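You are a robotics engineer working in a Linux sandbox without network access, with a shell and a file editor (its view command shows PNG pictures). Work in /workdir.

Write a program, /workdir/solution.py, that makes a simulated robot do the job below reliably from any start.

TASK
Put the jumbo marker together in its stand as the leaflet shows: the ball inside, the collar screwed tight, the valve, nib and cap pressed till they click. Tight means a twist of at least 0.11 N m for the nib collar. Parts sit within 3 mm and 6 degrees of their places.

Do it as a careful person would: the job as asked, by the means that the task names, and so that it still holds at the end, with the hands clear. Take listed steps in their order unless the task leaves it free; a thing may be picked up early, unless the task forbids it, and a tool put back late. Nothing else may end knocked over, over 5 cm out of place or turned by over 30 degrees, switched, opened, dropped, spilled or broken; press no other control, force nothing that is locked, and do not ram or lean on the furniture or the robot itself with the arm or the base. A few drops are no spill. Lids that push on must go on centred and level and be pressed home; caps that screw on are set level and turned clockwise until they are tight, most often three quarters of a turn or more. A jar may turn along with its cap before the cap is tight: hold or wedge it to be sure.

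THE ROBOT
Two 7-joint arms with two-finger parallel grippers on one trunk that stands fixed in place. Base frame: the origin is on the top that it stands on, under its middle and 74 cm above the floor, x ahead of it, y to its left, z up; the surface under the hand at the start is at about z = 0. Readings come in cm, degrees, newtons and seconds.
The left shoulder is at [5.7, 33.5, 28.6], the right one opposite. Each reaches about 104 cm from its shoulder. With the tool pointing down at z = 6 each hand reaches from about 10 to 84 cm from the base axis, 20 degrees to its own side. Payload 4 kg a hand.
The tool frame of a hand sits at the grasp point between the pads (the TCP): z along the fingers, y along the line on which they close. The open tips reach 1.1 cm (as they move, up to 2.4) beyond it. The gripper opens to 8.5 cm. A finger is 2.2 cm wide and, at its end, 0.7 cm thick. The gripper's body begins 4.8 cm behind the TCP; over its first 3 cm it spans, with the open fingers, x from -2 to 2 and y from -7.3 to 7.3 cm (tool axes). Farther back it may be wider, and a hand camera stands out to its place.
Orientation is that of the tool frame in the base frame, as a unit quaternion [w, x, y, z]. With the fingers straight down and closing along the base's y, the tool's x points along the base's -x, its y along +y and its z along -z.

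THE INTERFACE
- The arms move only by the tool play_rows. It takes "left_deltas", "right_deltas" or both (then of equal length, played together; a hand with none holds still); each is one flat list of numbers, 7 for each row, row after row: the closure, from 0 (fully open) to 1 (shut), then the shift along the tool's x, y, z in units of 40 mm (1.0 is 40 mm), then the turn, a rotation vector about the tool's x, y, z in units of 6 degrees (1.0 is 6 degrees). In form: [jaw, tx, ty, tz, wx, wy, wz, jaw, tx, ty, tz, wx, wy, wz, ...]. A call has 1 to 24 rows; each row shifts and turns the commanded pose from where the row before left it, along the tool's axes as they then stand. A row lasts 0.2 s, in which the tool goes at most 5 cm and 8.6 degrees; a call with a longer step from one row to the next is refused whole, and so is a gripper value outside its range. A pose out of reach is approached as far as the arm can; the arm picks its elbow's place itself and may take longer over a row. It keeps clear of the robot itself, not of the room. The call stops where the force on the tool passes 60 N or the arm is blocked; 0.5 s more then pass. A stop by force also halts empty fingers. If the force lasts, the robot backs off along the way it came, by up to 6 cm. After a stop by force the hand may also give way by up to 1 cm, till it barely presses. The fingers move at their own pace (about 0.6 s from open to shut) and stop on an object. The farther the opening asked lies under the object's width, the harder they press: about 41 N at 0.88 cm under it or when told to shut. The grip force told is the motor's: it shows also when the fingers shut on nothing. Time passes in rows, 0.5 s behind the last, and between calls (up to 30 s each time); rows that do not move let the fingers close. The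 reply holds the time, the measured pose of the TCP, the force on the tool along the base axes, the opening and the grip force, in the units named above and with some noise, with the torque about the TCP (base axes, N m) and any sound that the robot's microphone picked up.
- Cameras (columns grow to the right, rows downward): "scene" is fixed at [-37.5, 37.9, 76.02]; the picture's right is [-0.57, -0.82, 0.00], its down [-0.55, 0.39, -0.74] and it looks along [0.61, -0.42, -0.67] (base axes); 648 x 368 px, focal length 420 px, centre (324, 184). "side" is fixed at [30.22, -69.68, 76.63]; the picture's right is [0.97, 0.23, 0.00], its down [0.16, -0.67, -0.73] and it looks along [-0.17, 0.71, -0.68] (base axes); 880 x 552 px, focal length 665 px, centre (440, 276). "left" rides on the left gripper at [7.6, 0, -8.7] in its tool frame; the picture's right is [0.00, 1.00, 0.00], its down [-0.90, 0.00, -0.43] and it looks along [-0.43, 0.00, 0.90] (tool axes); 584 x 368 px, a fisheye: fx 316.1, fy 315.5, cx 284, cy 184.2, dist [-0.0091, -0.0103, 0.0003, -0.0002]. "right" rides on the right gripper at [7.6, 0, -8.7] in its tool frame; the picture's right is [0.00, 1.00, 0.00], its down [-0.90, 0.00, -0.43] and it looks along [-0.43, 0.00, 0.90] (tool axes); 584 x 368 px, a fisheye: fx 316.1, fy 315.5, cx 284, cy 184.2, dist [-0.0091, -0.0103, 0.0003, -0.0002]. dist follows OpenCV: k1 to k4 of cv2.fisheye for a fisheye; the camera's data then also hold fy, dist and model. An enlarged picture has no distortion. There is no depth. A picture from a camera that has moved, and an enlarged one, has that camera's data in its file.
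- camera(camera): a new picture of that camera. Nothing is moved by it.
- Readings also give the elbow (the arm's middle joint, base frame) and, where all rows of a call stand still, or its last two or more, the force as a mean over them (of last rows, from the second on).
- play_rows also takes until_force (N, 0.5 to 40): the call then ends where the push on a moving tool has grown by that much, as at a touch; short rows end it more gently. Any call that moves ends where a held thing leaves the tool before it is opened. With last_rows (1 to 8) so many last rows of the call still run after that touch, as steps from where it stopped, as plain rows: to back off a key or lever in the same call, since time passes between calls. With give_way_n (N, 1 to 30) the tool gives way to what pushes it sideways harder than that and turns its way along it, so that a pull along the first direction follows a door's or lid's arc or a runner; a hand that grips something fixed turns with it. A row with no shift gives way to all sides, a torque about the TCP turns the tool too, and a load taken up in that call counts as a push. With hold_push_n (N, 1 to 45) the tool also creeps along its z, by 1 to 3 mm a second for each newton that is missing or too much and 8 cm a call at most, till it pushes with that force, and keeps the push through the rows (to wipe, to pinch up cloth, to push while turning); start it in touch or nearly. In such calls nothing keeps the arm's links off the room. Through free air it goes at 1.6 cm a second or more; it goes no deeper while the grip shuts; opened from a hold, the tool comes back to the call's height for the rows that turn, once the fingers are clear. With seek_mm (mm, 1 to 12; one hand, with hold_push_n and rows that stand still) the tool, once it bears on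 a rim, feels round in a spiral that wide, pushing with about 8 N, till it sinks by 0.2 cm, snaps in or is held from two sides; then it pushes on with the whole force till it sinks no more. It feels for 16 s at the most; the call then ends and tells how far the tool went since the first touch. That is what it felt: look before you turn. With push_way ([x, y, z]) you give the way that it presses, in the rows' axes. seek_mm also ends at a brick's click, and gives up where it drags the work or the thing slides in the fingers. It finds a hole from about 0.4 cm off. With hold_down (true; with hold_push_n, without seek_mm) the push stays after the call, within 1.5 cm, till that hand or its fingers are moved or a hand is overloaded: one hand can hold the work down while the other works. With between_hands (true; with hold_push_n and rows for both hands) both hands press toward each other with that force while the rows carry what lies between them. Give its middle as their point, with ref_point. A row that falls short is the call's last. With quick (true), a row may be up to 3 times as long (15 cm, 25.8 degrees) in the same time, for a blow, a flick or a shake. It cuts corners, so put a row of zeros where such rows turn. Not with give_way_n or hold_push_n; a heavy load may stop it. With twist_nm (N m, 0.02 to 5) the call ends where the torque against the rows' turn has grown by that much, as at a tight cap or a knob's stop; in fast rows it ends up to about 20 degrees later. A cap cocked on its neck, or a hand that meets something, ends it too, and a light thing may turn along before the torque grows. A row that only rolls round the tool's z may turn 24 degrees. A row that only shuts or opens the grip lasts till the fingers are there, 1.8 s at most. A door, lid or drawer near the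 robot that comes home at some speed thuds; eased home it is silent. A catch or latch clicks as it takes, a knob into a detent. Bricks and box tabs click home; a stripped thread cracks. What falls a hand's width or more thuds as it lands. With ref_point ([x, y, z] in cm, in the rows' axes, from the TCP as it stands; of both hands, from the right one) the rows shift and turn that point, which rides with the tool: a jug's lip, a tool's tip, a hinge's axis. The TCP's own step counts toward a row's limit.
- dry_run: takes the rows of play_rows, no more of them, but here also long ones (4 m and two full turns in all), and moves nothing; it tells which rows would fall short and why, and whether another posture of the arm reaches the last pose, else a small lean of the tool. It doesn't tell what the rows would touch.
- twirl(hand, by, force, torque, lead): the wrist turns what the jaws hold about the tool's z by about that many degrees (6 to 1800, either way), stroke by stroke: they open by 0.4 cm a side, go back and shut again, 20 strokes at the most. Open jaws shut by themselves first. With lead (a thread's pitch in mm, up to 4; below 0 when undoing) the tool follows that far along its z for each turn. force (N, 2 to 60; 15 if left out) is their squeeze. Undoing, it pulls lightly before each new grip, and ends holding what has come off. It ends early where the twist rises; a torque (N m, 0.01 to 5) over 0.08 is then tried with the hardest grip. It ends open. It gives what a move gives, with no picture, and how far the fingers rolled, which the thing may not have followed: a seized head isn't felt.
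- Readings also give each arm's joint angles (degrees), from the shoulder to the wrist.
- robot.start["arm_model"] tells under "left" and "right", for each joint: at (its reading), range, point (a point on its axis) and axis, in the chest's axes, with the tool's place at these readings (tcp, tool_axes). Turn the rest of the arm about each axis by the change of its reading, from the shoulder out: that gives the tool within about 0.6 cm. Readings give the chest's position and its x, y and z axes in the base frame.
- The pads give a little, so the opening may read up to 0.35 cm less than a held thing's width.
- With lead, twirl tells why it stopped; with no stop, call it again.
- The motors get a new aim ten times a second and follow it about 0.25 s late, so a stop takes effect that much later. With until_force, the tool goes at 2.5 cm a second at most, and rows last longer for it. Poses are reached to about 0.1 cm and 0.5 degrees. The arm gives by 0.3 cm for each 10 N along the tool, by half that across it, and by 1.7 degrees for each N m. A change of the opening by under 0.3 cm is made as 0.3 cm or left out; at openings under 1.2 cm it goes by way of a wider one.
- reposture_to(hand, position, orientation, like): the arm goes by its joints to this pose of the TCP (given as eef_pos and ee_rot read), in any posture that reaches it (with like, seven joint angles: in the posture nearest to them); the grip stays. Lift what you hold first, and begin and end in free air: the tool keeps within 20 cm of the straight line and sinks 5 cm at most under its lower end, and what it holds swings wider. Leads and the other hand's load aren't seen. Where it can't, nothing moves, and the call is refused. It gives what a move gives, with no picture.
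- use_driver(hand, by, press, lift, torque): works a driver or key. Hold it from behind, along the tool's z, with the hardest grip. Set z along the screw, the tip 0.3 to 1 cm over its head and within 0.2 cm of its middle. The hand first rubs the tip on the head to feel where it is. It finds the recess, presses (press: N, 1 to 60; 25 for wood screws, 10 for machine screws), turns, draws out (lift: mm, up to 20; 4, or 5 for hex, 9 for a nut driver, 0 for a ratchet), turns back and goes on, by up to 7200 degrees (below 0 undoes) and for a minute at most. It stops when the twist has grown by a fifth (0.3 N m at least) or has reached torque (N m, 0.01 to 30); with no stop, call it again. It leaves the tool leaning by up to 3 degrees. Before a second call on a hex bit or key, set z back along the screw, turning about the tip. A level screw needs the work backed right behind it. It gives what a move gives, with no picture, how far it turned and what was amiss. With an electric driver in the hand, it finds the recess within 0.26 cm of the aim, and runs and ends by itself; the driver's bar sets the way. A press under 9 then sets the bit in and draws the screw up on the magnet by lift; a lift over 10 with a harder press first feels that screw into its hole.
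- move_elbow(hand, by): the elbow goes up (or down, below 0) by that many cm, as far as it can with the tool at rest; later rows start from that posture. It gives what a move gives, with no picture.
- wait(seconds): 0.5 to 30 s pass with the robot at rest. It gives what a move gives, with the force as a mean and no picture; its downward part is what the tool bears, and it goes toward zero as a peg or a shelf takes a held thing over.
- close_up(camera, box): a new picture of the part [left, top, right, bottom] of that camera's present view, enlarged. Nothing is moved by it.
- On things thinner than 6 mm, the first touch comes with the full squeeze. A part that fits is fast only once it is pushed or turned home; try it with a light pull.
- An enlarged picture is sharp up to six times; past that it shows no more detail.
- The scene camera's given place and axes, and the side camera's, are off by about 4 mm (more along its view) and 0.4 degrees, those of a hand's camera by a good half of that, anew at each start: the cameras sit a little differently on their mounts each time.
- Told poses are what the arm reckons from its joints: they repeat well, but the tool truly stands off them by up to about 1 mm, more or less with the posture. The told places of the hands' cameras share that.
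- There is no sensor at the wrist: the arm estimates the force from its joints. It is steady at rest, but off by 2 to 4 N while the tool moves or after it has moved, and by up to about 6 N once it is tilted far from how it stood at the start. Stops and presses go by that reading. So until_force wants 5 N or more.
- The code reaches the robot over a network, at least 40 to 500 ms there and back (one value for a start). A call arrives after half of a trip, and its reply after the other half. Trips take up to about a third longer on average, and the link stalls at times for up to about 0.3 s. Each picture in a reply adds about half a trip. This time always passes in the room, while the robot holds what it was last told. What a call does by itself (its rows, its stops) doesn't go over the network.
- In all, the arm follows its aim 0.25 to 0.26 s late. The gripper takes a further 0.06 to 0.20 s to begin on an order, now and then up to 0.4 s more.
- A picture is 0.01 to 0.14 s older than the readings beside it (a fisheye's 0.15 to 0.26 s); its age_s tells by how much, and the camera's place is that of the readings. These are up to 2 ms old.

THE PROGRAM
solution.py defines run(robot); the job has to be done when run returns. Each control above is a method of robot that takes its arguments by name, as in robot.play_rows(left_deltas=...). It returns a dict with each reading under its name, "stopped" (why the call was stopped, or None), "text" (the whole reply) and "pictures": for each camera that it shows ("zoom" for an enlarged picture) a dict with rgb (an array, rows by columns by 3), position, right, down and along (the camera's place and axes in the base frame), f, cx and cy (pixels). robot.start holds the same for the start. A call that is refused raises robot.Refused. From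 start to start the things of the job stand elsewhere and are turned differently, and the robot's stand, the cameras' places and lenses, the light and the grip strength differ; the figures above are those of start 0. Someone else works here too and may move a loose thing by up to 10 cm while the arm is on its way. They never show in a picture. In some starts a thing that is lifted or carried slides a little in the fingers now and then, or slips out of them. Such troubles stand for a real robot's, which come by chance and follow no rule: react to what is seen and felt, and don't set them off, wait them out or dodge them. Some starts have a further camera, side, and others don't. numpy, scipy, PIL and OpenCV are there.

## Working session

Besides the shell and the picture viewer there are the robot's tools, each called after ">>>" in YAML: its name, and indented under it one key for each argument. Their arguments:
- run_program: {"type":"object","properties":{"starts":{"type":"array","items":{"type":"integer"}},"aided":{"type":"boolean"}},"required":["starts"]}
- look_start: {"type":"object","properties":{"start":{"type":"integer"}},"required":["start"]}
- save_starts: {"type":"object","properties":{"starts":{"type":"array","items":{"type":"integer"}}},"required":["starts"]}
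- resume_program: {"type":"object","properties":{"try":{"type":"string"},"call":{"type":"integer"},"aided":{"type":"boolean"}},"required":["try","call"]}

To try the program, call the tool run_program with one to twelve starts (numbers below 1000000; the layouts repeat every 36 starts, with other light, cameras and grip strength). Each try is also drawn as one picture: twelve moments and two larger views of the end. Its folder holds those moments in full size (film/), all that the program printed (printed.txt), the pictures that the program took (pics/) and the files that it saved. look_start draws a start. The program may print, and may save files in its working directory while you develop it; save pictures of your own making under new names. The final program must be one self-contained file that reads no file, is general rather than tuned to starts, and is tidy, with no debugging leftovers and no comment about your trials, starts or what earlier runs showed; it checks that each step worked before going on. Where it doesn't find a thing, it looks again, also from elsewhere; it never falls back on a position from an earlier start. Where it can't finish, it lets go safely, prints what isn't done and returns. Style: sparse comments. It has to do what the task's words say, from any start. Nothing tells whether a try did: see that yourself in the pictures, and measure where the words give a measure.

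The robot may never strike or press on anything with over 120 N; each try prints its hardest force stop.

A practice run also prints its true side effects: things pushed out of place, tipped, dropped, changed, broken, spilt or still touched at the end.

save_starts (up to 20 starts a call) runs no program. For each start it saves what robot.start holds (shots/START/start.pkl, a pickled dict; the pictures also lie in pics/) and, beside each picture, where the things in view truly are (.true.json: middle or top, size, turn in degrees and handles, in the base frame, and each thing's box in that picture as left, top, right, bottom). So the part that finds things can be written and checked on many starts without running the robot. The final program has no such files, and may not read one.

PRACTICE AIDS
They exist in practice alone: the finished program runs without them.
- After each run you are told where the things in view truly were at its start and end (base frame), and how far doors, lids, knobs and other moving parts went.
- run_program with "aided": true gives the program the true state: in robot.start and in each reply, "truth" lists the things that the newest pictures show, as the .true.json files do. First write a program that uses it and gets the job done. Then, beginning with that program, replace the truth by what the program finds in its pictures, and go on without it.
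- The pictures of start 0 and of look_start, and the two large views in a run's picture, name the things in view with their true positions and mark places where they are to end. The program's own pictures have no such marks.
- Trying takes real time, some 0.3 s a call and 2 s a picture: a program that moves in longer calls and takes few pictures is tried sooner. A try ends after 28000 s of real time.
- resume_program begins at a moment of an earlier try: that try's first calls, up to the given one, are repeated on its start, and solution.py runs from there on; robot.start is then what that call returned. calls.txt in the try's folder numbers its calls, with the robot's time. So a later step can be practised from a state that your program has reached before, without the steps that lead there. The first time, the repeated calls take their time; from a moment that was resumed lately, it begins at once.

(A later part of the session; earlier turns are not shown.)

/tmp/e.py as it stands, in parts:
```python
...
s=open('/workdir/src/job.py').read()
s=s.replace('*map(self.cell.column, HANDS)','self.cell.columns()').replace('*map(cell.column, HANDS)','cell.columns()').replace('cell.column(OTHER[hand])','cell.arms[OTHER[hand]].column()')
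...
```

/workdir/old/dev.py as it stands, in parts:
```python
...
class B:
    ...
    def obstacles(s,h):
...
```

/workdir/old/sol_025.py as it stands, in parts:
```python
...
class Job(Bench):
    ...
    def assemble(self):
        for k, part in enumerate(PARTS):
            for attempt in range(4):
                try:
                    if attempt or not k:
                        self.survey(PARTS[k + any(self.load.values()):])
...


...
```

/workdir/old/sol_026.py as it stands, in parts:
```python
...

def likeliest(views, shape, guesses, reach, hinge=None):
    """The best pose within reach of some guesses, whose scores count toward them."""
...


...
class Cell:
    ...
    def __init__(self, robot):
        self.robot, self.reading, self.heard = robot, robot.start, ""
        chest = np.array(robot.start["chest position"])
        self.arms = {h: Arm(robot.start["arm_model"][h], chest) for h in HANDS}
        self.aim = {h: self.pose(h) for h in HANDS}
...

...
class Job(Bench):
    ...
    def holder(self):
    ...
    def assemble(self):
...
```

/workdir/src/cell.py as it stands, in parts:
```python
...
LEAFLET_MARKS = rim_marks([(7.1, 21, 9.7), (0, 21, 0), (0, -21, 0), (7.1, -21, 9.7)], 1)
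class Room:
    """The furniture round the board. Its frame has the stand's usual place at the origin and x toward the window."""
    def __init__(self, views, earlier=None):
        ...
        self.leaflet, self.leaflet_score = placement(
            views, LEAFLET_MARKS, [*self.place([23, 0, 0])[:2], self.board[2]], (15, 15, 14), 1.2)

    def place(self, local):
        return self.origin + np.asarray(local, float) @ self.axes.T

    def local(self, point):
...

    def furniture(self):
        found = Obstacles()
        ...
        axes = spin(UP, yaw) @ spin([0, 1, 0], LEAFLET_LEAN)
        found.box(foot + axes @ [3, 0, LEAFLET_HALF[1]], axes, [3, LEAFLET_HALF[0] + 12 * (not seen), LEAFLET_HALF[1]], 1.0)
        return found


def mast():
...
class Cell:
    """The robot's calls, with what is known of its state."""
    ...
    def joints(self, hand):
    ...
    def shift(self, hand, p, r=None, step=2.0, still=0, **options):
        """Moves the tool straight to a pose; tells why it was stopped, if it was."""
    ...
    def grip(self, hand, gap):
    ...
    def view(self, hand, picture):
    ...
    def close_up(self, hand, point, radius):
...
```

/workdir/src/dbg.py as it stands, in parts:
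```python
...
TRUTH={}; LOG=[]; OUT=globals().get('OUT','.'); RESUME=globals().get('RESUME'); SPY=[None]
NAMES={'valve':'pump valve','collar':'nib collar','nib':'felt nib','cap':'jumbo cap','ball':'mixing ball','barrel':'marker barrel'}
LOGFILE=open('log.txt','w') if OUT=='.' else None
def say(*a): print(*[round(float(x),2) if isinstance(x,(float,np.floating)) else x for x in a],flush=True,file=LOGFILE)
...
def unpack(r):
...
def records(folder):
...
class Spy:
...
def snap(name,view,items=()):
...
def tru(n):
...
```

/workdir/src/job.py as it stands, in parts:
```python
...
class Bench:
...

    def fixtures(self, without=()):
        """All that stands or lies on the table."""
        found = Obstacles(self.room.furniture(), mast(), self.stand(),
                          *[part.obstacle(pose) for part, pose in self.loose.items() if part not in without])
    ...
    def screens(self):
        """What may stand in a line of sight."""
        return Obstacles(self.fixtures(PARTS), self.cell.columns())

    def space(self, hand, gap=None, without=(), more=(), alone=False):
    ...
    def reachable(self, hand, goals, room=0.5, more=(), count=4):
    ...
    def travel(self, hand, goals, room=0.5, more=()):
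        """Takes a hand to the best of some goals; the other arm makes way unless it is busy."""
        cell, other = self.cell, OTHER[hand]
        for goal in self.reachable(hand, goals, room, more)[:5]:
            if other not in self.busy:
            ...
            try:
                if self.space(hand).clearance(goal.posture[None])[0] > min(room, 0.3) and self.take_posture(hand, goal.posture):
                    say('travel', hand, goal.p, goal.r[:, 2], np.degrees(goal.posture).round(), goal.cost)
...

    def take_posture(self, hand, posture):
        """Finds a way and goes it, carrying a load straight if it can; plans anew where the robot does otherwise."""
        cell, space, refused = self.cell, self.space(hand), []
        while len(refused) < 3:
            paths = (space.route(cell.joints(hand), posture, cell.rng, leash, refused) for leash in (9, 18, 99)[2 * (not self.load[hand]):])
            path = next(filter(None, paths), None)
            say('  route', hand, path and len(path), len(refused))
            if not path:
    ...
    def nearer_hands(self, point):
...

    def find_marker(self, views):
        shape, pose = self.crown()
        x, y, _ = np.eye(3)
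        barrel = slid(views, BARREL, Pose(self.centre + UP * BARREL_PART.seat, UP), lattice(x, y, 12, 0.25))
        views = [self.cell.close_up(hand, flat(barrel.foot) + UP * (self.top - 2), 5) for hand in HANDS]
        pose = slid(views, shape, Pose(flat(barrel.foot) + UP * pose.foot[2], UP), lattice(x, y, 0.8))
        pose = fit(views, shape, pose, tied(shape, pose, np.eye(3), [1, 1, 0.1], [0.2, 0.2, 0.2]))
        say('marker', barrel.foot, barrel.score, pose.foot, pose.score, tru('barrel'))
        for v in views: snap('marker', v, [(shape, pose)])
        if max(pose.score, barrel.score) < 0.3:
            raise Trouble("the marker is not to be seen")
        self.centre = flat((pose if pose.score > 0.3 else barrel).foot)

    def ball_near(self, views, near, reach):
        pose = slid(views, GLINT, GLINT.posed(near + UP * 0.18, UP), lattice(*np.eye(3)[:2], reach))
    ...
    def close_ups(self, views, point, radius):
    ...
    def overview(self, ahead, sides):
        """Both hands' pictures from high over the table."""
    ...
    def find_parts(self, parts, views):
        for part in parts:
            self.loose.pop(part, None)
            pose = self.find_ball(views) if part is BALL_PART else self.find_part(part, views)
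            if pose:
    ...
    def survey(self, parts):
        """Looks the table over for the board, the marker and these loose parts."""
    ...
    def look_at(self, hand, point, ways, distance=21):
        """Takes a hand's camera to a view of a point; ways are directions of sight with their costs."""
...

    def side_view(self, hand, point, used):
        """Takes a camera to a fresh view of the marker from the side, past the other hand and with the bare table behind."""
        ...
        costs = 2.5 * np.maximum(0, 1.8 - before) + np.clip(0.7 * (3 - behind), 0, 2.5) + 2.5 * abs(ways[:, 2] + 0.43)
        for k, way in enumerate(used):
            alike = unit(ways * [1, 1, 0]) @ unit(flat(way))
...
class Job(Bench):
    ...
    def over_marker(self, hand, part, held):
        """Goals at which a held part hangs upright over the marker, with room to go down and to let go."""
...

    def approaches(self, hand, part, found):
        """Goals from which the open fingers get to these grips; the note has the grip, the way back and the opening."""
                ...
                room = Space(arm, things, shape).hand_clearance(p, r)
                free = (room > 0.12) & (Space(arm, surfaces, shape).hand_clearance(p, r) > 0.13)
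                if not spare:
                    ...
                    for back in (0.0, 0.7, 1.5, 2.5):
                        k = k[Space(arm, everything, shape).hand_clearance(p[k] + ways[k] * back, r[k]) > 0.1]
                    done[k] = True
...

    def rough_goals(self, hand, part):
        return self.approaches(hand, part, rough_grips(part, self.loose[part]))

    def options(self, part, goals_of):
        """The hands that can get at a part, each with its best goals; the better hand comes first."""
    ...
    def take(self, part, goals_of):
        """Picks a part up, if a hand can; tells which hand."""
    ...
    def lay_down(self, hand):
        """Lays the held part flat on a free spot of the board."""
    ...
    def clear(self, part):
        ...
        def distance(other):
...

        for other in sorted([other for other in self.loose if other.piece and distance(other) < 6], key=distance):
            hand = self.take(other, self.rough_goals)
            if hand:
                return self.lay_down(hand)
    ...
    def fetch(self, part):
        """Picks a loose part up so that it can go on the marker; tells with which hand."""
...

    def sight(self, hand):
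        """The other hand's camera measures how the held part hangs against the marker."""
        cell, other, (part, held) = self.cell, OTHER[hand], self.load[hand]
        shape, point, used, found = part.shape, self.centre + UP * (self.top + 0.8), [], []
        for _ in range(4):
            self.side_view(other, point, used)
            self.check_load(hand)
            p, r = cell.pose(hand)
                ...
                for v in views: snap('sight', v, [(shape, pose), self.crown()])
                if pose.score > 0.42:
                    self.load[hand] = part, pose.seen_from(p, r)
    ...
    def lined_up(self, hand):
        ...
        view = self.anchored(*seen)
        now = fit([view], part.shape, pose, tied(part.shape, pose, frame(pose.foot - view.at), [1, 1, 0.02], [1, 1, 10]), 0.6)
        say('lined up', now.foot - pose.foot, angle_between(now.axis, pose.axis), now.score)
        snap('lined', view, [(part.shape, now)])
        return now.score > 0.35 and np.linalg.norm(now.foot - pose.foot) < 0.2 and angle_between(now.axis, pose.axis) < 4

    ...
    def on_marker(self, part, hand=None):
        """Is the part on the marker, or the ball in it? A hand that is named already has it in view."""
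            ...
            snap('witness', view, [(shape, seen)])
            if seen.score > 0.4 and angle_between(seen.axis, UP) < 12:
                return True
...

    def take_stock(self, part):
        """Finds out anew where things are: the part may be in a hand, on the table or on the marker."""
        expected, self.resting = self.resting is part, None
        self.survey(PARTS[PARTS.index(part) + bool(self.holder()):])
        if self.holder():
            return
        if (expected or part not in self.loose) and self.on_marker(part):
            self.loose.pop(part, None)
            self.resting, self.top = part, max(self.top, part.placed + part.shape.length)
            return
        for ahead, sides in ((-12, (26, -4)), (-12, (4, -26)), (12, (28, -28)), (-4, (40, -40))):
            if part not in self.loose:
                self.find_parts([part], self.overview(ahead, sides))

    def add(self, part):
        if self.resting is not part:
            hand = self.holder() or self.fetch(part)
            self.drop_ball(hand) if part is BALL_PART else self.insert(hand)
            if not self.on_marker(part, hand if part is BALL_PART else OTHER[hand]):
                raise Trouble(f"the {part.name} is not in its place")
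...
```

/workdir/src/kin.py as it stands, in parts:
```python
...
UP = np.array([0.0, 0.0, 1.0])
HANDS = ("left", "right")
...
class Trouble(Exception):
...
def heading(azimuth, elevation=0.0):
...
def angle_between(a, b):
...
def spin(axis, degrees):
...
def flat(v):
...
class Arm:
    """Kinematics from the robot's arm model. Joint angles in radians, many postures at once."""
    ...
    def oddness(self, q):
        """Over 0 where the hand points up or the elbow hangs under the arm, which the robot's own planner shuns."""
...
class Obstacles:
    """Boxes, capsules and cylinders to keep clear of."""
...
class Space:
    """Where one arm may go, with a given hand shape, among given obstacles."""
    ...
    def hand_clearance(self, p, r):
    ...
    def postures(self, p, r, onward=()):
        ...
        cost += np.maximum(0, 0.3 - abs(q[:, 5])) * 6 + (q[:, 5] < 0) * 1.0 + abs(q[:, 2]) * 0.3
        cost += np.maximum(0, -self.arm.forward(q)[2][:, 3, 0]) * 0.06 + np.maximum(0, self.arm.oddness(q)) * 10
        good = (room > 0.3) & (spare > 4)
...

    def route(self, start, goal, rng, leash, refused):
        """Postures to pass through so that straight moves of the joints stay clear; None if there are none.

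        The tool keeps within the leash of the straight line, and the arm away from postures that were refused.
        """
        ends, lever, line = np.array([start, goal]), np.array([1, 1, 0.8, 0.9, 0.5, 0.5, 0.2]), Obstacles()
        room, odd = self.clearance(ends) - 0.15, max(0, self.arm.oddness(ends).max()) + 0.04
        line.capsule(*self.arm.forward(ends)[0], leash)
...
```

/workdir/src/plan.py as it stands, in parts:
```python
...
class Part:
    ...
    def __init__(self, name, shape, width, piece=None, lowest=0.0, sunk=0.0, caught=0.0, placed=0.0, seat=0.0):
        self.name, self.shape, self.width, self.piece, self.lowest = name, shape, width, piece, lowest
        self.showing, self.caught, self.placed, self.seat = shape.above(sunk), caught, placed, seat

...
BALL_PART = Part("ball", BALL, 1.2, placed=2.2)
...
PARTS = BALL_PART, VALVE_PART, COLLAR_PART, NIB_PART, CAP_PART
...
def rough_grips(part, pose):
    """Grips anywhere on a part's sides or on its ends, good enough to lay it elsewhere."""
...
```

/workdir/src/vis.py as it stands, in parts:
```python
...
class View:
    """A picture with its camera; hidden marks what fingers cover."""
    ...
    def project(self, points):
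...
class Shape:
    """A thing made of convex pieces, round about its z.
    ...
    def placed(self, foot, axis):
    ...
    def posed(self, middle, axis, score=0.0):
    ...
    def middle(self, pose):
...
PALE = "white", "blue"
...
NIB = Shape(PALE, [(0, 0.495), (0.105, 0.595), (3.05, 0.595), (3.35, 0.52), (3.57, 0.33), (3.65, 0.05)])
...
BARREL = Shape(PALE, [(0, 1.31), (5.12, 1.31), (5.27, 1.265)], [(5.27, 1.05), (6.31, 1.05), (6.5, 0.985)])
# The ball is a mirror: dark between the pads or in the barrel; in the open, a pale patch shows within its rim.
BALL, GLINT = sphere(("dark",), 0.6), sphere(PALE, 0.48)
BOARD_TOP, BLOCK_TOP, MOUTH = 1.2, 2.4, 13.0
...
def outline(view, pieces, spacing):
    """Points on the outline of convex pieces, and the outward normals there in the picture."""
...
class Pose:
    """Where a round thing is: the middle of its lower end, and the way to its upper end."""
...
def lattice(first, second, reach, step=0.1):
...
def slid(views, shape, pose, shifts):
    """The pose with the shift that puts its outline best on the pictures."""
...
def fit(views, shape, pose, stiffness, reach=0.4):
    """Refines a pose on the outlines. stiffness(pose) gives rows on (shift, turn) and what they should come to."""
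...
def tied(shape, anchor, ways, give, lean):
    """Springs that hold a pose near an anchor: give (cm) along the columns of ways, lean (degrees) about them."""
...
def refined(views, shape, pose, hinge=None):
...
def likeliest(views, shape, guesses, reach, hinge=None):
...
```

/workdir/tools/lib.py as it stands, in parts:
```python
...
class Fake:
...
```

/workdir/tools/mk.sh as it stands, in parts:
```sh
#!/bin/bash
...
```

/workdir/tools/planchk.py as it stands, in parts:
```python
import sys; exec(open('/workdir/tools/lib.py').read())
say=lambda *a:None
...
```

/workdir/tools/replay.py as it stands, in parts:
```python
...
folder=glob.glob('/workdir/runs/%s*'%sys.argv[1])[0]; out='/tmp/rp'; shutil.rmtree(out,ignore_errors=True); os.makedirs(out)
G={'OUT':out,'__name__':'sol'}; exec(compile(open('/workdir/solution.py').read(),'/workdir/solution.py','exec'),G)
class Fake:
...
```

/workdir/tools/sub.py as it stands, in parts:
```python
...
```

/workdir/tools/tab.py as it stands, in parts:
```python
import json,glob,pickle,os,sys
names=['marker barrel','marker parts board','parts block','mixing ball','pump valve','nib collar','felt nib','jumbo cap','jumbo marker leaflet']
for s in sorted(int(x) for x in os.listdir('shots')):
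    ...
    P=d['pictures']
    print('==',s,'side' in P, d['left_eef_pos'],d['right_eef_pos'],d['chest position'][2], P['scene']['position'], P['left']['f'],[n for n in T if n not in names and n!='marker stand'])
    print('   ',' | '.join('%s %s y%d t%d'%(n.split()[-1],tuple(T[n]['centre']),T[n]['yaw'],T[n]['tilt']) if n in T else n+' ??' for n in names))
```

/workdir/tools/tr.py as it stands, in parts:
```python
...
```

```bash
cd /workdir && cat > tools/oldrun.py <<'EOF'
# exec after lib.py: OLD(file) gives the globals of an earlier build, replay(G,run) runs it on a tape
import io,contextlib
def OLD(f):
    G={'OUT':'/tmp/rp','__name__':'old'}; exec(compile(open('/workdir/old/'+f).read(),f,'exec'),G); G['snap']=lambda *a:None; G['say']=lambda *a:None; G['print']=lambda *a,**k:None; return G
def replay(G,folder,calls=9999):
    spy=G['Spy'](Fake(),G['records'](folder)[:calls+1],False); G['JOB']=job=G['Job'](spy)
    try: job.assemble()
    except SystemExit as e: print(e)
EOF
cat > /tmp/a.py <<'EOF'
exec(open('/workdir/tools/lib.py').read()); exec(open('/workdir/tools/oldrun.py').read())
G=OLD('sol_026.py'); orig=G['Space'].route; CASES=[]
def route(self,start,goal,rng,tries=400):
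    job=G['JOB']; hand='left' if self.arm is job.cell.arms['left'] else 'right'
    path=orig(self,start,goal,rng,tries)
    CASES.append((run,hand,bool(job.load[hand]),start,goal,self.tool_spheres,(self.obstacles.boxes,self.obstacles.capsules,self.obstacles.cylinders),path,job.cell.robot.start['arm_model'][hand],job.cell.robot.start['chest position']))
    return path
G['Space'].route=route
def dumpv(v): return dict(rgb=cv2.imencode('.png',v.rgb)[1],hidden=cv2.imencode('.png',v.hidden)[1],**{k:getattr(v,k) for k in('axes','at','focal','centre','bend','size')})
SIGHTS=[]; lk=G['likeliest']
def likeliest_(views,shape,guesses,reach,hinge=None):
    pose=lk(views,shape,guesses,reach,hinge)
    if hinge is not None and shape is G['NIB']:
        job=G['JOB']; h=job.holder()
        SIGHTS.append(dict(run=run,views=[dumpv(v) for v in views],guesses=[(g.foot,g.axis,g.score) for g in guesses],hinge=hinge,centre=job.centre.copy(),truth=dict(G['TRUTH']),got=(pose.foot,pose.axis,pose.score)))
    return pose
G['likeliest']=likeliest_
for run in sys.argv[1:]: replay(G,'/workdir/runs/026_start'+run,600)
pickle.dump((CASES,SIGHTS),open('/tmp/cases_%s.pkl'%sys.argv[1],'wb'))
EOF
(python3 /tmp/a.py 145 149 150 151 152 153 > /tmp/o1 2>&1 & python3 /tmp/a.py 155 157 158 169 172 > /tmp/o2 2>&1; wait); cat /tmp/o1 /tmp/o2; ls -la /tmp/cases_*
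```

```text
-rw-r--r-- 1 agent agent  6385412 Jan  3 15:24 /tmp/cases_145.pkl
-rw-r--r-- 1 agent agent 18879361 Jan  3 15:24 /tmp/cases_155.pkl
```

```bash
cd /workdir && mkdir -p data && cp /tmp/cases_*.pkl data/ && cat > /tmp/a.py <<'EOF'
exec(open('/workdir/tools/lib.py').read())
CASES=pickle.load(open('/workdir/data/cases_%s.pkl'%sys.argv[1],'rb'))[0]; rng=np.random.default_rng(0); n=0; T=0; L=[0,0]
for run,hand,loaded,start,goal,sp,obs,old,model,chest in CASES:
    arm=Arm(model,np.array(chest)); O=Obstacles(); O.boxes,O.capsules,O.cylinders=obs; S=Space(arm,O,sp); t=time.time()
    for leash in (9,18,99)[2*(not loaded):]:
        path=S.route(start,goal,rng,leash,[])
        if path: break
    t=time.time()-t; T+=t; n+=1
    ln=lambda P:np.degrees(abs(np.diff([start,*P],axis=0)).max(1).sum()).round() if P else None
    if path and old: L[0]+=ln(old); L[1]+=ln(path)
    if not path or t>3 or (loaded and leash>9): print(run,hand,loaded,leash,np.degrees(start).round(),np.degrees(goal).round(),'old',ln(old),'new',ln(path),round(t,1))
print(n,T,L)
EOF
(python3 /tmp/a.py 145 > /tmp/o1 2>&1 & python3 /tmp/a.py 155 > /tmp/o2 2>&1; wait); cat /tmp/o1 /tmp/o2
```

```text
151 left False 99 [ 30.  18.   0. 120. -74.  48. -59.] [ -37.  -87.  -95.   86.  -14.   56. -131.] old None new None 1.9
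151 left False 99 [  51.   40.  -23.   67.   15.   76. -139.] [-54. -31.  47. 109.  22.  94. -82.] old None new None 1.9
153 right True 18 [ 61.  49. -35.  88.  33.  53. 152.] [   4.   58.    0.  138.  -77.   86. -164.] old 326.0 new 316.0 0.9
153 left False 99 [ -2.  13.  -0. 127. -53.  75. -92.] [-33. -85. -94.  82. -11.  90. -52.] old 238.0 new None 2.3
153 left False 99 [-33. -86. -93.  82. -11.  91. -51.] [ 16.  23. -63. 104.  23.  66. -87.] old 250.0 new None 2.2
327 26.632495403289795 [np.float64(28044.0), np.float64(26692.0)]
158 right False 99 [ -31.  -81.  -92.   84.  -19.   77. -124.] [ -0. -13.   0. 108.   0.  85. -90.] old 183.0 new None 2.0
172 right False 99 [-38. -87. -95.  80.  -9.  82. -13.] [ -24.  -47.  -55.  129.  -40.   65. -121.] old 250.0 new None 1.7
333 23.16147208213806 [np.float64(29530.0), np.float64(27598.0)]
```

```bash
cd /workdir && cat > /tmp/e.py <<'EOF'
exec(open('/workdir/tools/sub.py').read())
sub('kin.py','''3, 0]) * 0.06''','''3, 0]) * 0.1''')
sub('kin.py','''    def route(self, start, goal, rng, leash, refused):''','''    def route(self, start, goal, rng, leash, odd, refused):''')
sub('kin.py','''The tool keeps within the leash of the straight line, and the arm away from postures that were refused.''','''The tool keeps within the leash of the straight line; the arm shuns odder postures and those that were refused.''')
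sub('kin.py','''max(0, self.arm.oddness(ends).max()) + 0.04''','''odd + max(0, self.arm.oddness(ends).max())''')
sub('job.py','''        for goal in self.reachable(hand, goals, room, more)[:5]:''','''        for odd, goal in product((0.04, 2), self.reachable(hand, goals, room, more)[:5]):''')
sub('job.py','''self.take_posture(hand, goal.posture):''','''self.take_posture(hand, goal.posture, odd):''')
sub('job.py','''    def take_posture(self, hand, posture):''','''    def take_posture(self, hand, posture, odd):''')
sub('job.py','''        cell, space, refused = self.cell, self.space(hand), []
        while len(refused) < 3:
            paths = (space.route(cell.joints(hand), posture, cell.rng, leash, refused) for leash in (9, 18, 99)[2 * (not self.load[hand]):])
''','''        cell, space, refused = self.cell, self.space(hand), []
        leashes = (9, 18, 200) if self.load[hand] else (200,)
        while len(refused) < 3:
            paths = (space.route(cell.joints(hand), posture, cell.rng, leash, odd, refused) for leash in leashes)
''')
EOF
python3 /tmp/e.py && tools/mk.sh && cat > /tmp/a.py <<'EOF'
exec(open('/workdir/tools/lib.py').read())
rec=records('/workdir/runs/026_start172'); cell=Cell(Spy(Fake(),rec[:1],False))
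STAND=Shape(("dark",),[(0,4.0),(0.9,4.0),(1.1,3.8)],[(1.1,2.3),(3.9,1.95)])
ims=[]
for i,(n,k,r) in enumerate(rec[:400]):
    if n=='close_up' and i in range(340,356):
        pass
    if n=='camera' and i in range(340,350):
        v=View(unpack(r)['pictures'][k['camera']],cell.offset[k['camera']]); im=cv2.resize(v.rgb,None,fx=5,fy=5,interpolation=cv2.INTER_CUBIC)
        pose=Pose([21.15,-.6,1.2],UP); P,N=outline(v,STAND.placed(pose.foot,pose.axis),2)
        for u in (v.project(P)+.5)*5-.5: cv2.circle(im,(int(u[0]),int(u[1])),1,(255,0,0),-1)
        c=(v.project(pose.foot)*5).astype(int); ims.append(im[c[1]-250:c[1]+250,c[0]-250:c[0]+250])
for i in range(20,60):
    n,k,r=rec[i]
sheet(ims,2)
EOF
python3 /tmp/a.py
```

```text
(no output)
```

View /tmp/a.png

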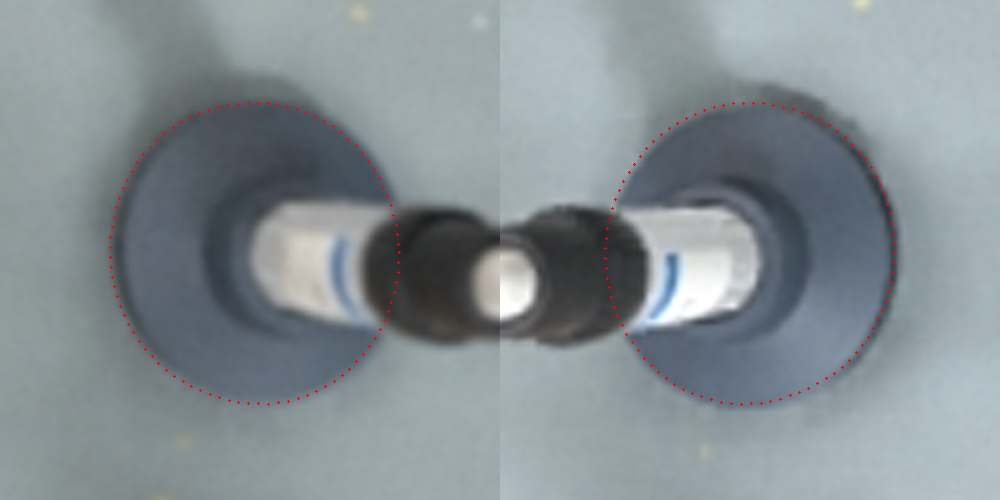

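```bash
cd /workdir && cat > /tmp/a.py <<'EOF'
exec(open('/workdir/tools/lib.py').read())
STAND=Shape(("dark",),[(0,4.0),(0.8,4.0)])
for f in sorted(glob.glob('/workdir/runs/026_*'))[int(sys.argv[1])::2]:
    rec=records(f)[:600]; spy=Spy(Fake(),rec[:1],False); cell=Cell(spy); T=dict(TRUTH)
    lf=T['jumbo marker leaflet']; yaw=lf['yaw']+90; foot=np.array(lf['centre'])-heading(yaw)*9.65
    def rep(room): return 'leaf %.2f err %s %.1f'%(room.leaflet_score,((flat(room.leaflet)-flat(foot))@spin(UP,yaw))[:2].round(1),room.leaflet[2]-yaw)
    room=Room([View(p) for p in spy.start['pictures'].values()]); print(f[-3:],'start',len(spy.start['pictures']),rep(room))
    log=open(f+'/log.txt').read(); calls=sorted({int(g.split('_')[-2]) for g in glob.glob(f+'/v*_survey.jpg')})[:4]
    for c in calls:
        last=[r for n,k,r in rec[:c] if not isinstance(r,str) and 'left_eef_pos' in r][-1]; cell.reading=last
        views=[cell.view(k['camera'],unpack(r)['pictures'][k['camera']]) for n,k,r in rec[c-1:c+1]]
        r2=Room(views,room); s=slid(views,STAND,Pose(room.origin+UP*1.2,UP),lattice(*np.eye(3)[:2],12,0.25)); s=slid(views,STAND,s,lattice(*np.eye(3)[:2],0.25,0.05))
        print('   ',c,rep(r2),'stand',(s.foot-T['marker barrel']['centre'])[:2],round(s.score,2))
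EOF
(python3 /tmp/a.py 0 > /tmp/o1 2>&1 & python3 /tmp/a.py 1 > /tmp/o2 2>&1; wait); cat /tmp/o1 /tmp/o2
```

```text
144 start 4 leaf 0.51 err [ 0.1 -0. ] 0.4
    6 leaf 0.66 err [0.3 0.2] -0.0 stand [0.12 0.05] 0.45
149 start 4 leaf 0.43 err [-0.1  0. ] -0.5
    5 leaf 0.59 err [0.2 0.6] -0.3 stand [-0.1   0.01] 0.41
    290 leaf 0.34 err [0.5 0.6] 0.9 stand [-0.05  0.01] 0.48
151 start 4 leaf 0.49 err [-0.1  0.5] -0.6
    7 leaf 0.59 err [0.1 0.3] -0.6 stand [-0.04  0.04] 0.44
    173 leaf 0.60 err [0.1 0.3] -0.6 stand [-0.04  0.04] 0.44
153 start 4 leaf 0.38 err [ 0.  -0.2] 0.1
    4 leaf 0.63 err [ 0.2 -0.2] -0.3 stand [-0.04 -0.05] 0.45
    218 leaf 0.57 err [0.3 0.3] 0.0 stand [ 0.01 -0.  ] 0.42
    301 leaf 0.38 err [0.2 1. ] -0.1 stand [-0.04 -0.  ] 0.44
157 start 4 leaf 0.54 err [-0.2  0.8] 0.1
    5 leaf 0.65 err [-0.  -0.3] 0.2 stand [-0.09 -0.02] 0.4
169 start 4 leaf 0.48 err [0.1 0.3] -0.1
    5 leaf 0.62 err [ 0.2 -0. ] -0.6 stand [-0.01  0.01] 0.46
    67 leaf 0.64 err [0.3 0.5] -0.1 stand [ 0.09 -0.04] 0.48
    196 leaf 0.62 err [ 0.2 -0.2] -0.5 stand [0.04 0.01] 0.43
    212 leaf 0.62 err [ 0.1 -0.2] -0.3 stand [-0.01  0.01] 0.46
145 start 4 leaf 0.35 err [-0.  -0.5] -0.5
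    4 leaf 0.59 err [0.2 0.3] -0.6 stand [ 0.09 -0.16] 0.47
150 start 4 leaf 0.43 err [0.2 0.6] -0.2
    7 leaf 0.56 err [0.3 0.2] -0.3 stand [-0.07 -0.08] 0.46
    177 leaf 0.57 err [0.3 0.2] -0.3 stand [-0.07 -0.08] 0.46
    209 leaf 0.48 err [0.3 0.9] -0.3 stand [-0.07 -0.03] 0.47
    241 leaf 0.53 err [ 0.3 -0.4] -0.2 stand [-0.02 -0.03] 0.47
152 start 4 leaf 0.39 err [-0.3  0.5] -0.1
    5 leaf 0.61 err [0.2 0. ] 0.0 stand [0.08 0.03] 0.4
155 start 4 leaf 0.47 err [0.3 1. ] -0.2
    5 leaf 0.51 err [ 0.3 -0.1] -0.5 stand [ 0.07 -0.11] 0.46
158 start 4 leaf 0.48 err [0.1 1.3] -0.3
    4 leaf 0.56 err [0.1 0.3] -0.3 stand [ 0.02 -0.07] 0.47
172 start 4 leaf 0.38 err [-0.   0.6] 0.1
    5 leaf 0.55 err [0.1 0.3] 0.8 stand [-0.02  0.03] 0.43
    347 leaf 0.40 err [-1.7 -9.1] 6.6 stand [ 0.03 -0.07] 0.41
    363 leaf 0.40 err [-1.9 -9.1] 5.0 stand [ 0.03 -0.02] 0.54
    371 leaf 0.20 err [-11.4   3. ] -6.3 stand [ 0.03 -0.02] 0.52
```

```bash
cd /workdir && cat > /tmp/a.py <<'EOF'
exec(open('/workdir/tools/lib.py').read())
S=sum((pickle.load(open('/workdir/data/cases_%s.pkl'%k,'rb'))[1] for k in ('145','155')),[])
def mk(d):
    v=View.__new__(View); v.__dict__.update(d); v.rgb=cv2.imdecode(d['rgb'],1); v.hidden=cv2.imdecode(d['hidden'],0); v.keys={}; return v
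ANY=Shape(("white","blue","dark","wood"),*NIB.profiles); WD=Shape(("white","blue","dark"),*NIB.profiles)
ims=[]
for s in S:
    views=[mk(d) for d in s['views']]; G=[Pose(*g) for g in s['guesses']]
    true=np.array(s['truth']['felt nib']['centre'])-flat(s['truth']['nib collar']['centre'])
    err=lambda p:'%s %.1f %.2f'%((NIB.middle(p)-s['centre']-true).round(2),angle_between(p.axis,UP),p.score)
    a=Pose(*s['got']); b=likeliest(views,WD,G,1.2,s['hinge']); c=refined(views,WD,G[6],s['hinge'])
    print(s['run'],'prior',err(G[6])[:-5],'| old',err(a),'| wd',err(b),'| local',err(c))
EOF
python3 /tmp/a.py
```

```text
145 prior [-0.04  0.05  0.03] 0.3  | old [0.07 0.06 0.05] 1.5 0.53 | wd [ 0.04 -0.04 -0.03] 1.0 0.62 | local [ 0.05 -0.04 -0.03] 1.0 0.61
149 prior [-0.06  0.02 -0.05] 0.2  | old [-0.07  0.04 -0.  ] 0.3 0.57 | wd [-0.06  0.04 -0.04] 0.6 0.73 | local [-0.06  0.04 -0.04] 0.6 0.73
151 prior [-0.17  0.09  0.  ] 0.2  | old [-0.04 -0.02  0.01] 0.7 0.48 | wd [ 0.03 -0.04 -0.  ] 0.7 0.56 | local [ 0.03 -0.04 -0.  ] 0.6 0.53
152 prior [ 0.02 -0.03  0.03] 0.1  | old [ 0.07 -0.    0.06] 2.3 0.44 | wd [ 0.06 -0.01 -0.01] 0.3 0.66 | local [ 0.06 -0.01 -0.01] 0.3 0.66
153 prior [-0.1   0.16  0.  ] 0.1  | old [-0.08  0.15  0.07] 0.9 0.66 | wd [-0.08  0.16  0.07] 1.1 0.68 | local [-0.08  0.16  0.07] 1.1 0.68
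155 prior [ 0.06 -0.03 -0.07] 0.1  | old [ 0.04  0.01 -0.03] 0.4 0.40 | wd [ 0.04  0.01 -0.03] 0.4 0.39 | local [ 0.05  0.03 -0.03] 0.4 0.39
155 prior [ 0.06 -0.05 -0.07] 0.1  | old [ 0.07  0.04 -0.03] 0.8 0.38 | wd [ 0.07  0.04 -0.03] 0.8 0.38 | local [ 0.09  0.06 -0.05] 0.9 0.49
155 prior [ 0.04 -0.06 -0.06] 0.1  | old [ 0.07  0.03 -0.03] 0.3 0.68 | wd [ 0.07  0.03 -0.03] 0.3 0.68 | local [ 0.07  0.03 -0.03] 0.3 0.69
155 prior [0.03 0.12 0.14] 0.3  | old [ 0.03  0.02 -0.  ] 1.4 0.53 | wd [ 0.03  0.02 -0.  ] 1.5 0.55 | local [ 0.03  0.02 -0.  ] 1.4 0.55
155 prior [ 0.12 -0.07  0.04] 0.2  | old [ 0.06 -0.02  0.01] 1.0 0.39 | wd [ 0.06 -0.02  0.01] 1.0 0.38 | local [ 0.06 -0.01  0.01] 1.0 0.38
155 prior [ 0.11 -0.1   0.03] 0.2  | old [ 0.11  0.02 -0.01] 1.5 0.36 | wd [ 0.11  0.01 -0.01] 1.5 0.38 | local [ 0.11  0.02 -0.01] 1.5 0.40
155 prior [ 0.1  -0.11  0.04] 0.2  | old [ 0.09 -0.01  0.01] 1.0 0.74 | wd [ 0.09 -0.01  0.01] 0.9 0.77 | local [ 0.09 -0.01  0.01] 0.9 0.73
157 prior [ 0.07 -0.04  0.01] 0.1  | old [ 0.04 -0.06  0.05] 0.3 0.67 | wd [ 0.03 -0.04  0.01] 0.4 0.77 | local [ 0.03 -0.04  0.01] 0.3 0.75
157 prior [-0.11 -0.06  0.12] 0.2  | old [-0.06 -0.06  0.09] 0.5 0.46 | wd [-0.02 -0.07  0.06] 0.4 0.46 | local [-0.01 -0.08  0.06] 0.4 0.46
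157 prior [ 0.01 -0.03  0.01] 0.1  | old [-0.08 -0.03  0.03] 0.2 0.41 | wd [-0.05 -0.03 -0.  ] 0.1 0.45 | local [-0.05 -0.02 -0.  ] 0.1 0.45
157 prior [ 0.   -0.02  0.01] 0.0  | old [-0.07 -0.06  0.01] 1.8 0.42 | wd [-0.08 -0.06  0.02] 2.1 0.42 | local [-0.08 -0.05  0.02] 1.9 0.42
158 prior [-0.09 -0.   -0.01] 0.2  | old [0.01 0.02 0.02] 0.2 0.66 | wd [0.01 0.03 0.03] 0.6 0.66 | local [0.01 0.03 0.03] 0.6 0.66
172 prior [-0.02 -0.02  0.16] 0.2  | old [0.06 0.03 0.02] 0.7 0.37 | wd [0.07 0.03 0.02] 1.1 0.41 | local [0.07 0.01 0.02] 1.0 0.44
172 prior [-0.04 -0.01  0.17] 0.1  | old [ 0.07 -0.03  0.04] 0.1 0.65 | wd [ 0.09 -0.02  0.02] 0.6 0.55 | local [ 0.08 -0.02  0.04] 0.4 0.62
172 prior [-0.03 -0.17  0.05] 0.1  | old [-0.   -0.02  0.04] 0.5 0.37 | wd [ 0.   -0.02  0.03] 0.9 0.40 | local [ 0.   -0.02  0.03] 0.9 0.40
172 prior [ 0.03 -0.12  0.04] 0.1  | old [-0.31 -0.12  0.19] 0.9 0.36 | wd [ 0.03 -0.05 -0.07] 0.2 0.39 | local [ 0.04 -0.06 -0.07] 0.2 0.39
172 prior [ 0.04 -0.18  0.05] 0.1  | old [-0.17 -0.57 -0.16] 1.3 0.53 | wd [ 0.05 -0.08 -0.09] 0.2 0.63 | local [ 0.05 -0.08 -0.09] 0.2 0.63
172 prior [-0.19 -0.46 -0.19] 0.1  | old [-0.03  0.05  0.03] 2.1 0.36 | wd [-0.02  0.04  0.03] 3.0 0.41 | local [-0.02  0.02  0.04] 2.8 0.44
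172 prior [-0.18 -0.47 -0.19] 0.1  | old [-0.03 -0.01  0.04] 1.5 0.44 | wd [-0.02 -0.    0.04] 1.9 0.43 | local [-0.03 -0.03  0.04] 0.8 0.58
```

```bash
cd /workdir && cat > /tmp/e.py <<'EOF'
exec(open('/workdir/tools/sub.py').read())
sub('vis.py','''# The ball is a mirror''','''STAND = Shape(("dark",), [(0, 4.0), (0.8, 4.0)])
# The ball is a mirror''')
sub('cell.py','''            views, LEAFLET_MARKS, [*self.place([23, 0, 0])[:2], self.board[2]], (15, 15, 14), 1.2)
''','''            views, LEAFLET_MARKS, [*self.place([23, 0, 0])[:2], self.board[2]], (15, 15, 14), 1.2)
        if earlier and self.leaflet_score < min(0.5, earlier.leaflet_score + 0.1):
            self.leaflet, self.leaflet_score = earlier.leaflet, earlier.leaflet_score
''')
sub('cell.py','''    def furniture(self):''','''    def furniture(self, margin=0.6):''')
sub('cell.py','''LEAFLET_HALF[1]], 1.0)''','''LEAFLET_HALF[1]], margin)''')
sub('plan.py','''        self.showing, self.caught''','''        self.aloft = Shape(shape.keys + ("dark",), *shape.profiles) if shape.keys == PALE else shape
        self.showing, self.caught''')
sub('job.py','''    def fixtures(self, without=()):
        """All that stands or lies on the table."""
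        found = Obstacles(self.room.furniture(), mast(),''','''    def fixtures(self, without=(), margin=0.6):
        """All that stands or lies on the table."""
        found = Obstacles(self.room.furniture(margin), mast(),''')
sub('job.py','''self.fixtures(PARTS), self''','''self.fixtures(PARTS, -0.5), self''')
between('job.py','''    def find_marker''','''    def ball_near''','''    def find_marker(self, views):
        (shape, crown), level = self.crown(), np.eye(3)[:2]
        stand = slid(views, STAND, Pose(self.centre + UP * BOARD_TOP, UP), lattice(*level, 12, 0.25))
        stand = slid(views, STAND, stand, lattice(*level, 0.25, 0.05))
        if stand.score < 0.25:
            raise Trouble("the marker is not to be seen")
        crown = Pose(flat(stand.foot) + UP * crown.foot[2], UP)
        views = [self.cell.close_up(hand, shape.middle(crown), 5) for hand in HANDS]
        crown = fit(views, shape, slid(views, shape, crown, lattice(*level, 0.4)), tied(shape, crown, np.eye(3), [1, 1, 0.1], [0.2] * 3))
        say('marker', stand.foot, stand.score, crown.foot, crown.score, tru('barrel'))
        for v in views: snap('marker', v, [(shape, crown)])
        self.centre = flat((crown if crown.score > 0.5 else stand).foot)

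''')
sub('job.py','''            self.loose.pop(part, None)
            pose = self.find_ball''','''            pose = self.find_ball''')
sub('job.py','''    def side_view(self, hand, point, used):''','''    def side_view(self, hand, point, used, whim=0):''')
sub('job.py','''        for k, way in enumerate(used):''','''        costs += cell.rng.uniform(0, whim, len(ways))
        for k, way in enumerate(used):''')
sub('job.py','''    def sight(self, hand):''','''    def sight(self, hand, whim):''')
sub('job.py','''shape, point, used, found = part.shape,''','''shape, point, used, found = part.aloft,''')
sub('job.py','''self.side_view(other, point, used)''','''self.side_view(other, point, used, whim)''')
sub('job.py','''                if pose.score > 0.42:''','''                as_expected = np.linalg.norm(pose.foot - guess.foot) < 0.25 and angle_between(pose.axis, guess.axis) < 3
                if pose.score > (0.33 if as_expected else 0.42):''')
sub('job.py','''now = fit([view], part.shape, pose''','''now = fit([view], part.aloft, pose''')
sub('job.py','''now.score > 0.35 and np.linalg.norm(now.foot - pose.foot) < 0.2 and angle_between(now.axis, pose.axis) < 4''','''now.score > 0.3 and np.linalg.norm(now.foot - pose.foot) < 0.2 and angle_between(now.axis, pose.axis) < 4.5''')
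sub('job.py','''        for _ in range(4):
            self.travel(hand, self.over_marker(hand, *self.load[hand]))
            pose = self.sight(hand)''','''        for attempt in range(4):
            self.travel(hand, self.over_marker(hand, *self.load[hand]))
            pose = self.sight(hand, 2 * (attempt + self.mishaps))''')
sub('job.py','''if seen.score > 0.4 and angle_between(seen.axis, UP) < 12''','''if seen.score > 0.5 and angle_between(seen.axis, UP) < 12''')
# tight grips
sub('job.py','''    def approaches(self, hand, part, found):''','''    def approaches(self, hand, part, found, margin=0.12):''')
sub('job.py','''free = (room > 0.12) & (Space(arm, surfaces, shape).hand_clearance(p, r) > 0.13)''','''free = (room > 0.12) & (Space(arm, surfaces, shape).hand_clearance(p, r) > margin)''')
sub('job.py','''ways[k] * back, r[k]) > 0.1]''','''ways[k] * back, r[k]) > margin - 0.02]''')
sub('job.py','''    def rough_goals(self, hand, part):
        return self.approaches(hand, part, rough_grips(part, self.loose[part]))

''','')
sub('job.py','''        for other in sorted([other for other in self.loose if other.piece and distance(other) < 6], key=distance):
            hand = self.take(other, self.rough_goals)
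''','''        near = sorted([other for other in self.loose if other.piece and distance(other) < 6], key=distance)
        for margin, other in product((0.12, 0.0, -0.12), near):
            found = rough_grips(other, self.loose[other])
            hand = self.take(other, lambda hand, _: self.approaches(hand, other, found, margin))
''')
between('job.py','''    def take_stock''','''    def add(self''','''    def take_stock(self, part):
        """Finds out anew where things are: the part may be in a hand, on the table or on the marker."""
        if self.holder() and part.piece and self.mishaps > 1:
            self.lay_down(self.holder())
        expected = self.resting is part
        self.loose.pop(part, None)
        self.survey(PARTS[PARTS.index(part) + bool(self.holder()):])
        if self.holder():
            return
        if (expected or part not in self.loose) and self.on_marker(part):
            self.loose.pop(part, None)
            self.resting, self.top = part, max(self.top, part.placed + part.shape.length)
            return
        self.resting, self.top = None, max(done.seat + done.shape.length for done in self.built)
        for ahead, sides in ((14, (14, -14)), (-12, (24, -4)), (-12, (4, -24)), (8, (38, -38)), (-14, (44, -44))):
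            if part not in self.loose:
                self.find_parts([part], self.overview(ahead, sides))

''')
EOF
python3 /tmp/e.py && cat > src/x_ball.py <<'EOF'


def run(robot):
    job = Job(robot); cell = job.cell
    rng = np.random.default_rng(int(abs(cell.pose('left')[0][0]) * 100))
    job.survey(PARTS)
    hand = job.fetch(BALL_PART)
    p, r = cell.aim[hand]; t = rng.choice([0, 0.15, 0.4, 0.7, 0.85])
    to = flat(p) * (1 - t) + job.centre * t + UP * (p[2] + 14 * t + rng.uniform(0, 3)) + [*rng.normal(0, 1, 2), 0]
    cell.shift(hand, flat(p) + UP * to[2]); cell.shift(hand, to)
    job.load[hand] = None; cell.grip(hand, 2.4); say('dropped at', to, t, job.room.local(to))
    cell.shift(hand, flat(to) + UP * 25)
    for k in range(2):
        views = job.overview(1, (14, -14)) if k == 0 else job.overview(14, (14, -14))
        say('ball', tru('ball'), job.room.local(np.array(TRUTH['mixing ball']['centre'])))
        near = np.array(TRUTH['mixing ball']['centre'])
        for v in job.close_ups(views, near, 3): snap('bclose', v)
    job.loose[BALL_PART] = BALL.posed(near, UP)
    job.look_at(job.nearer_hands(near)[0], near, [(heading(a, -70), 0) for a in range(0, 360, 30)])
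    snap('bnear', cell.close_up(job.nearer_hands(near)[0], near, 3))
    say('ball', tru('ball'))
EOF
tools/mk.sh src/x_ball.py
```

```text
(no output)
```

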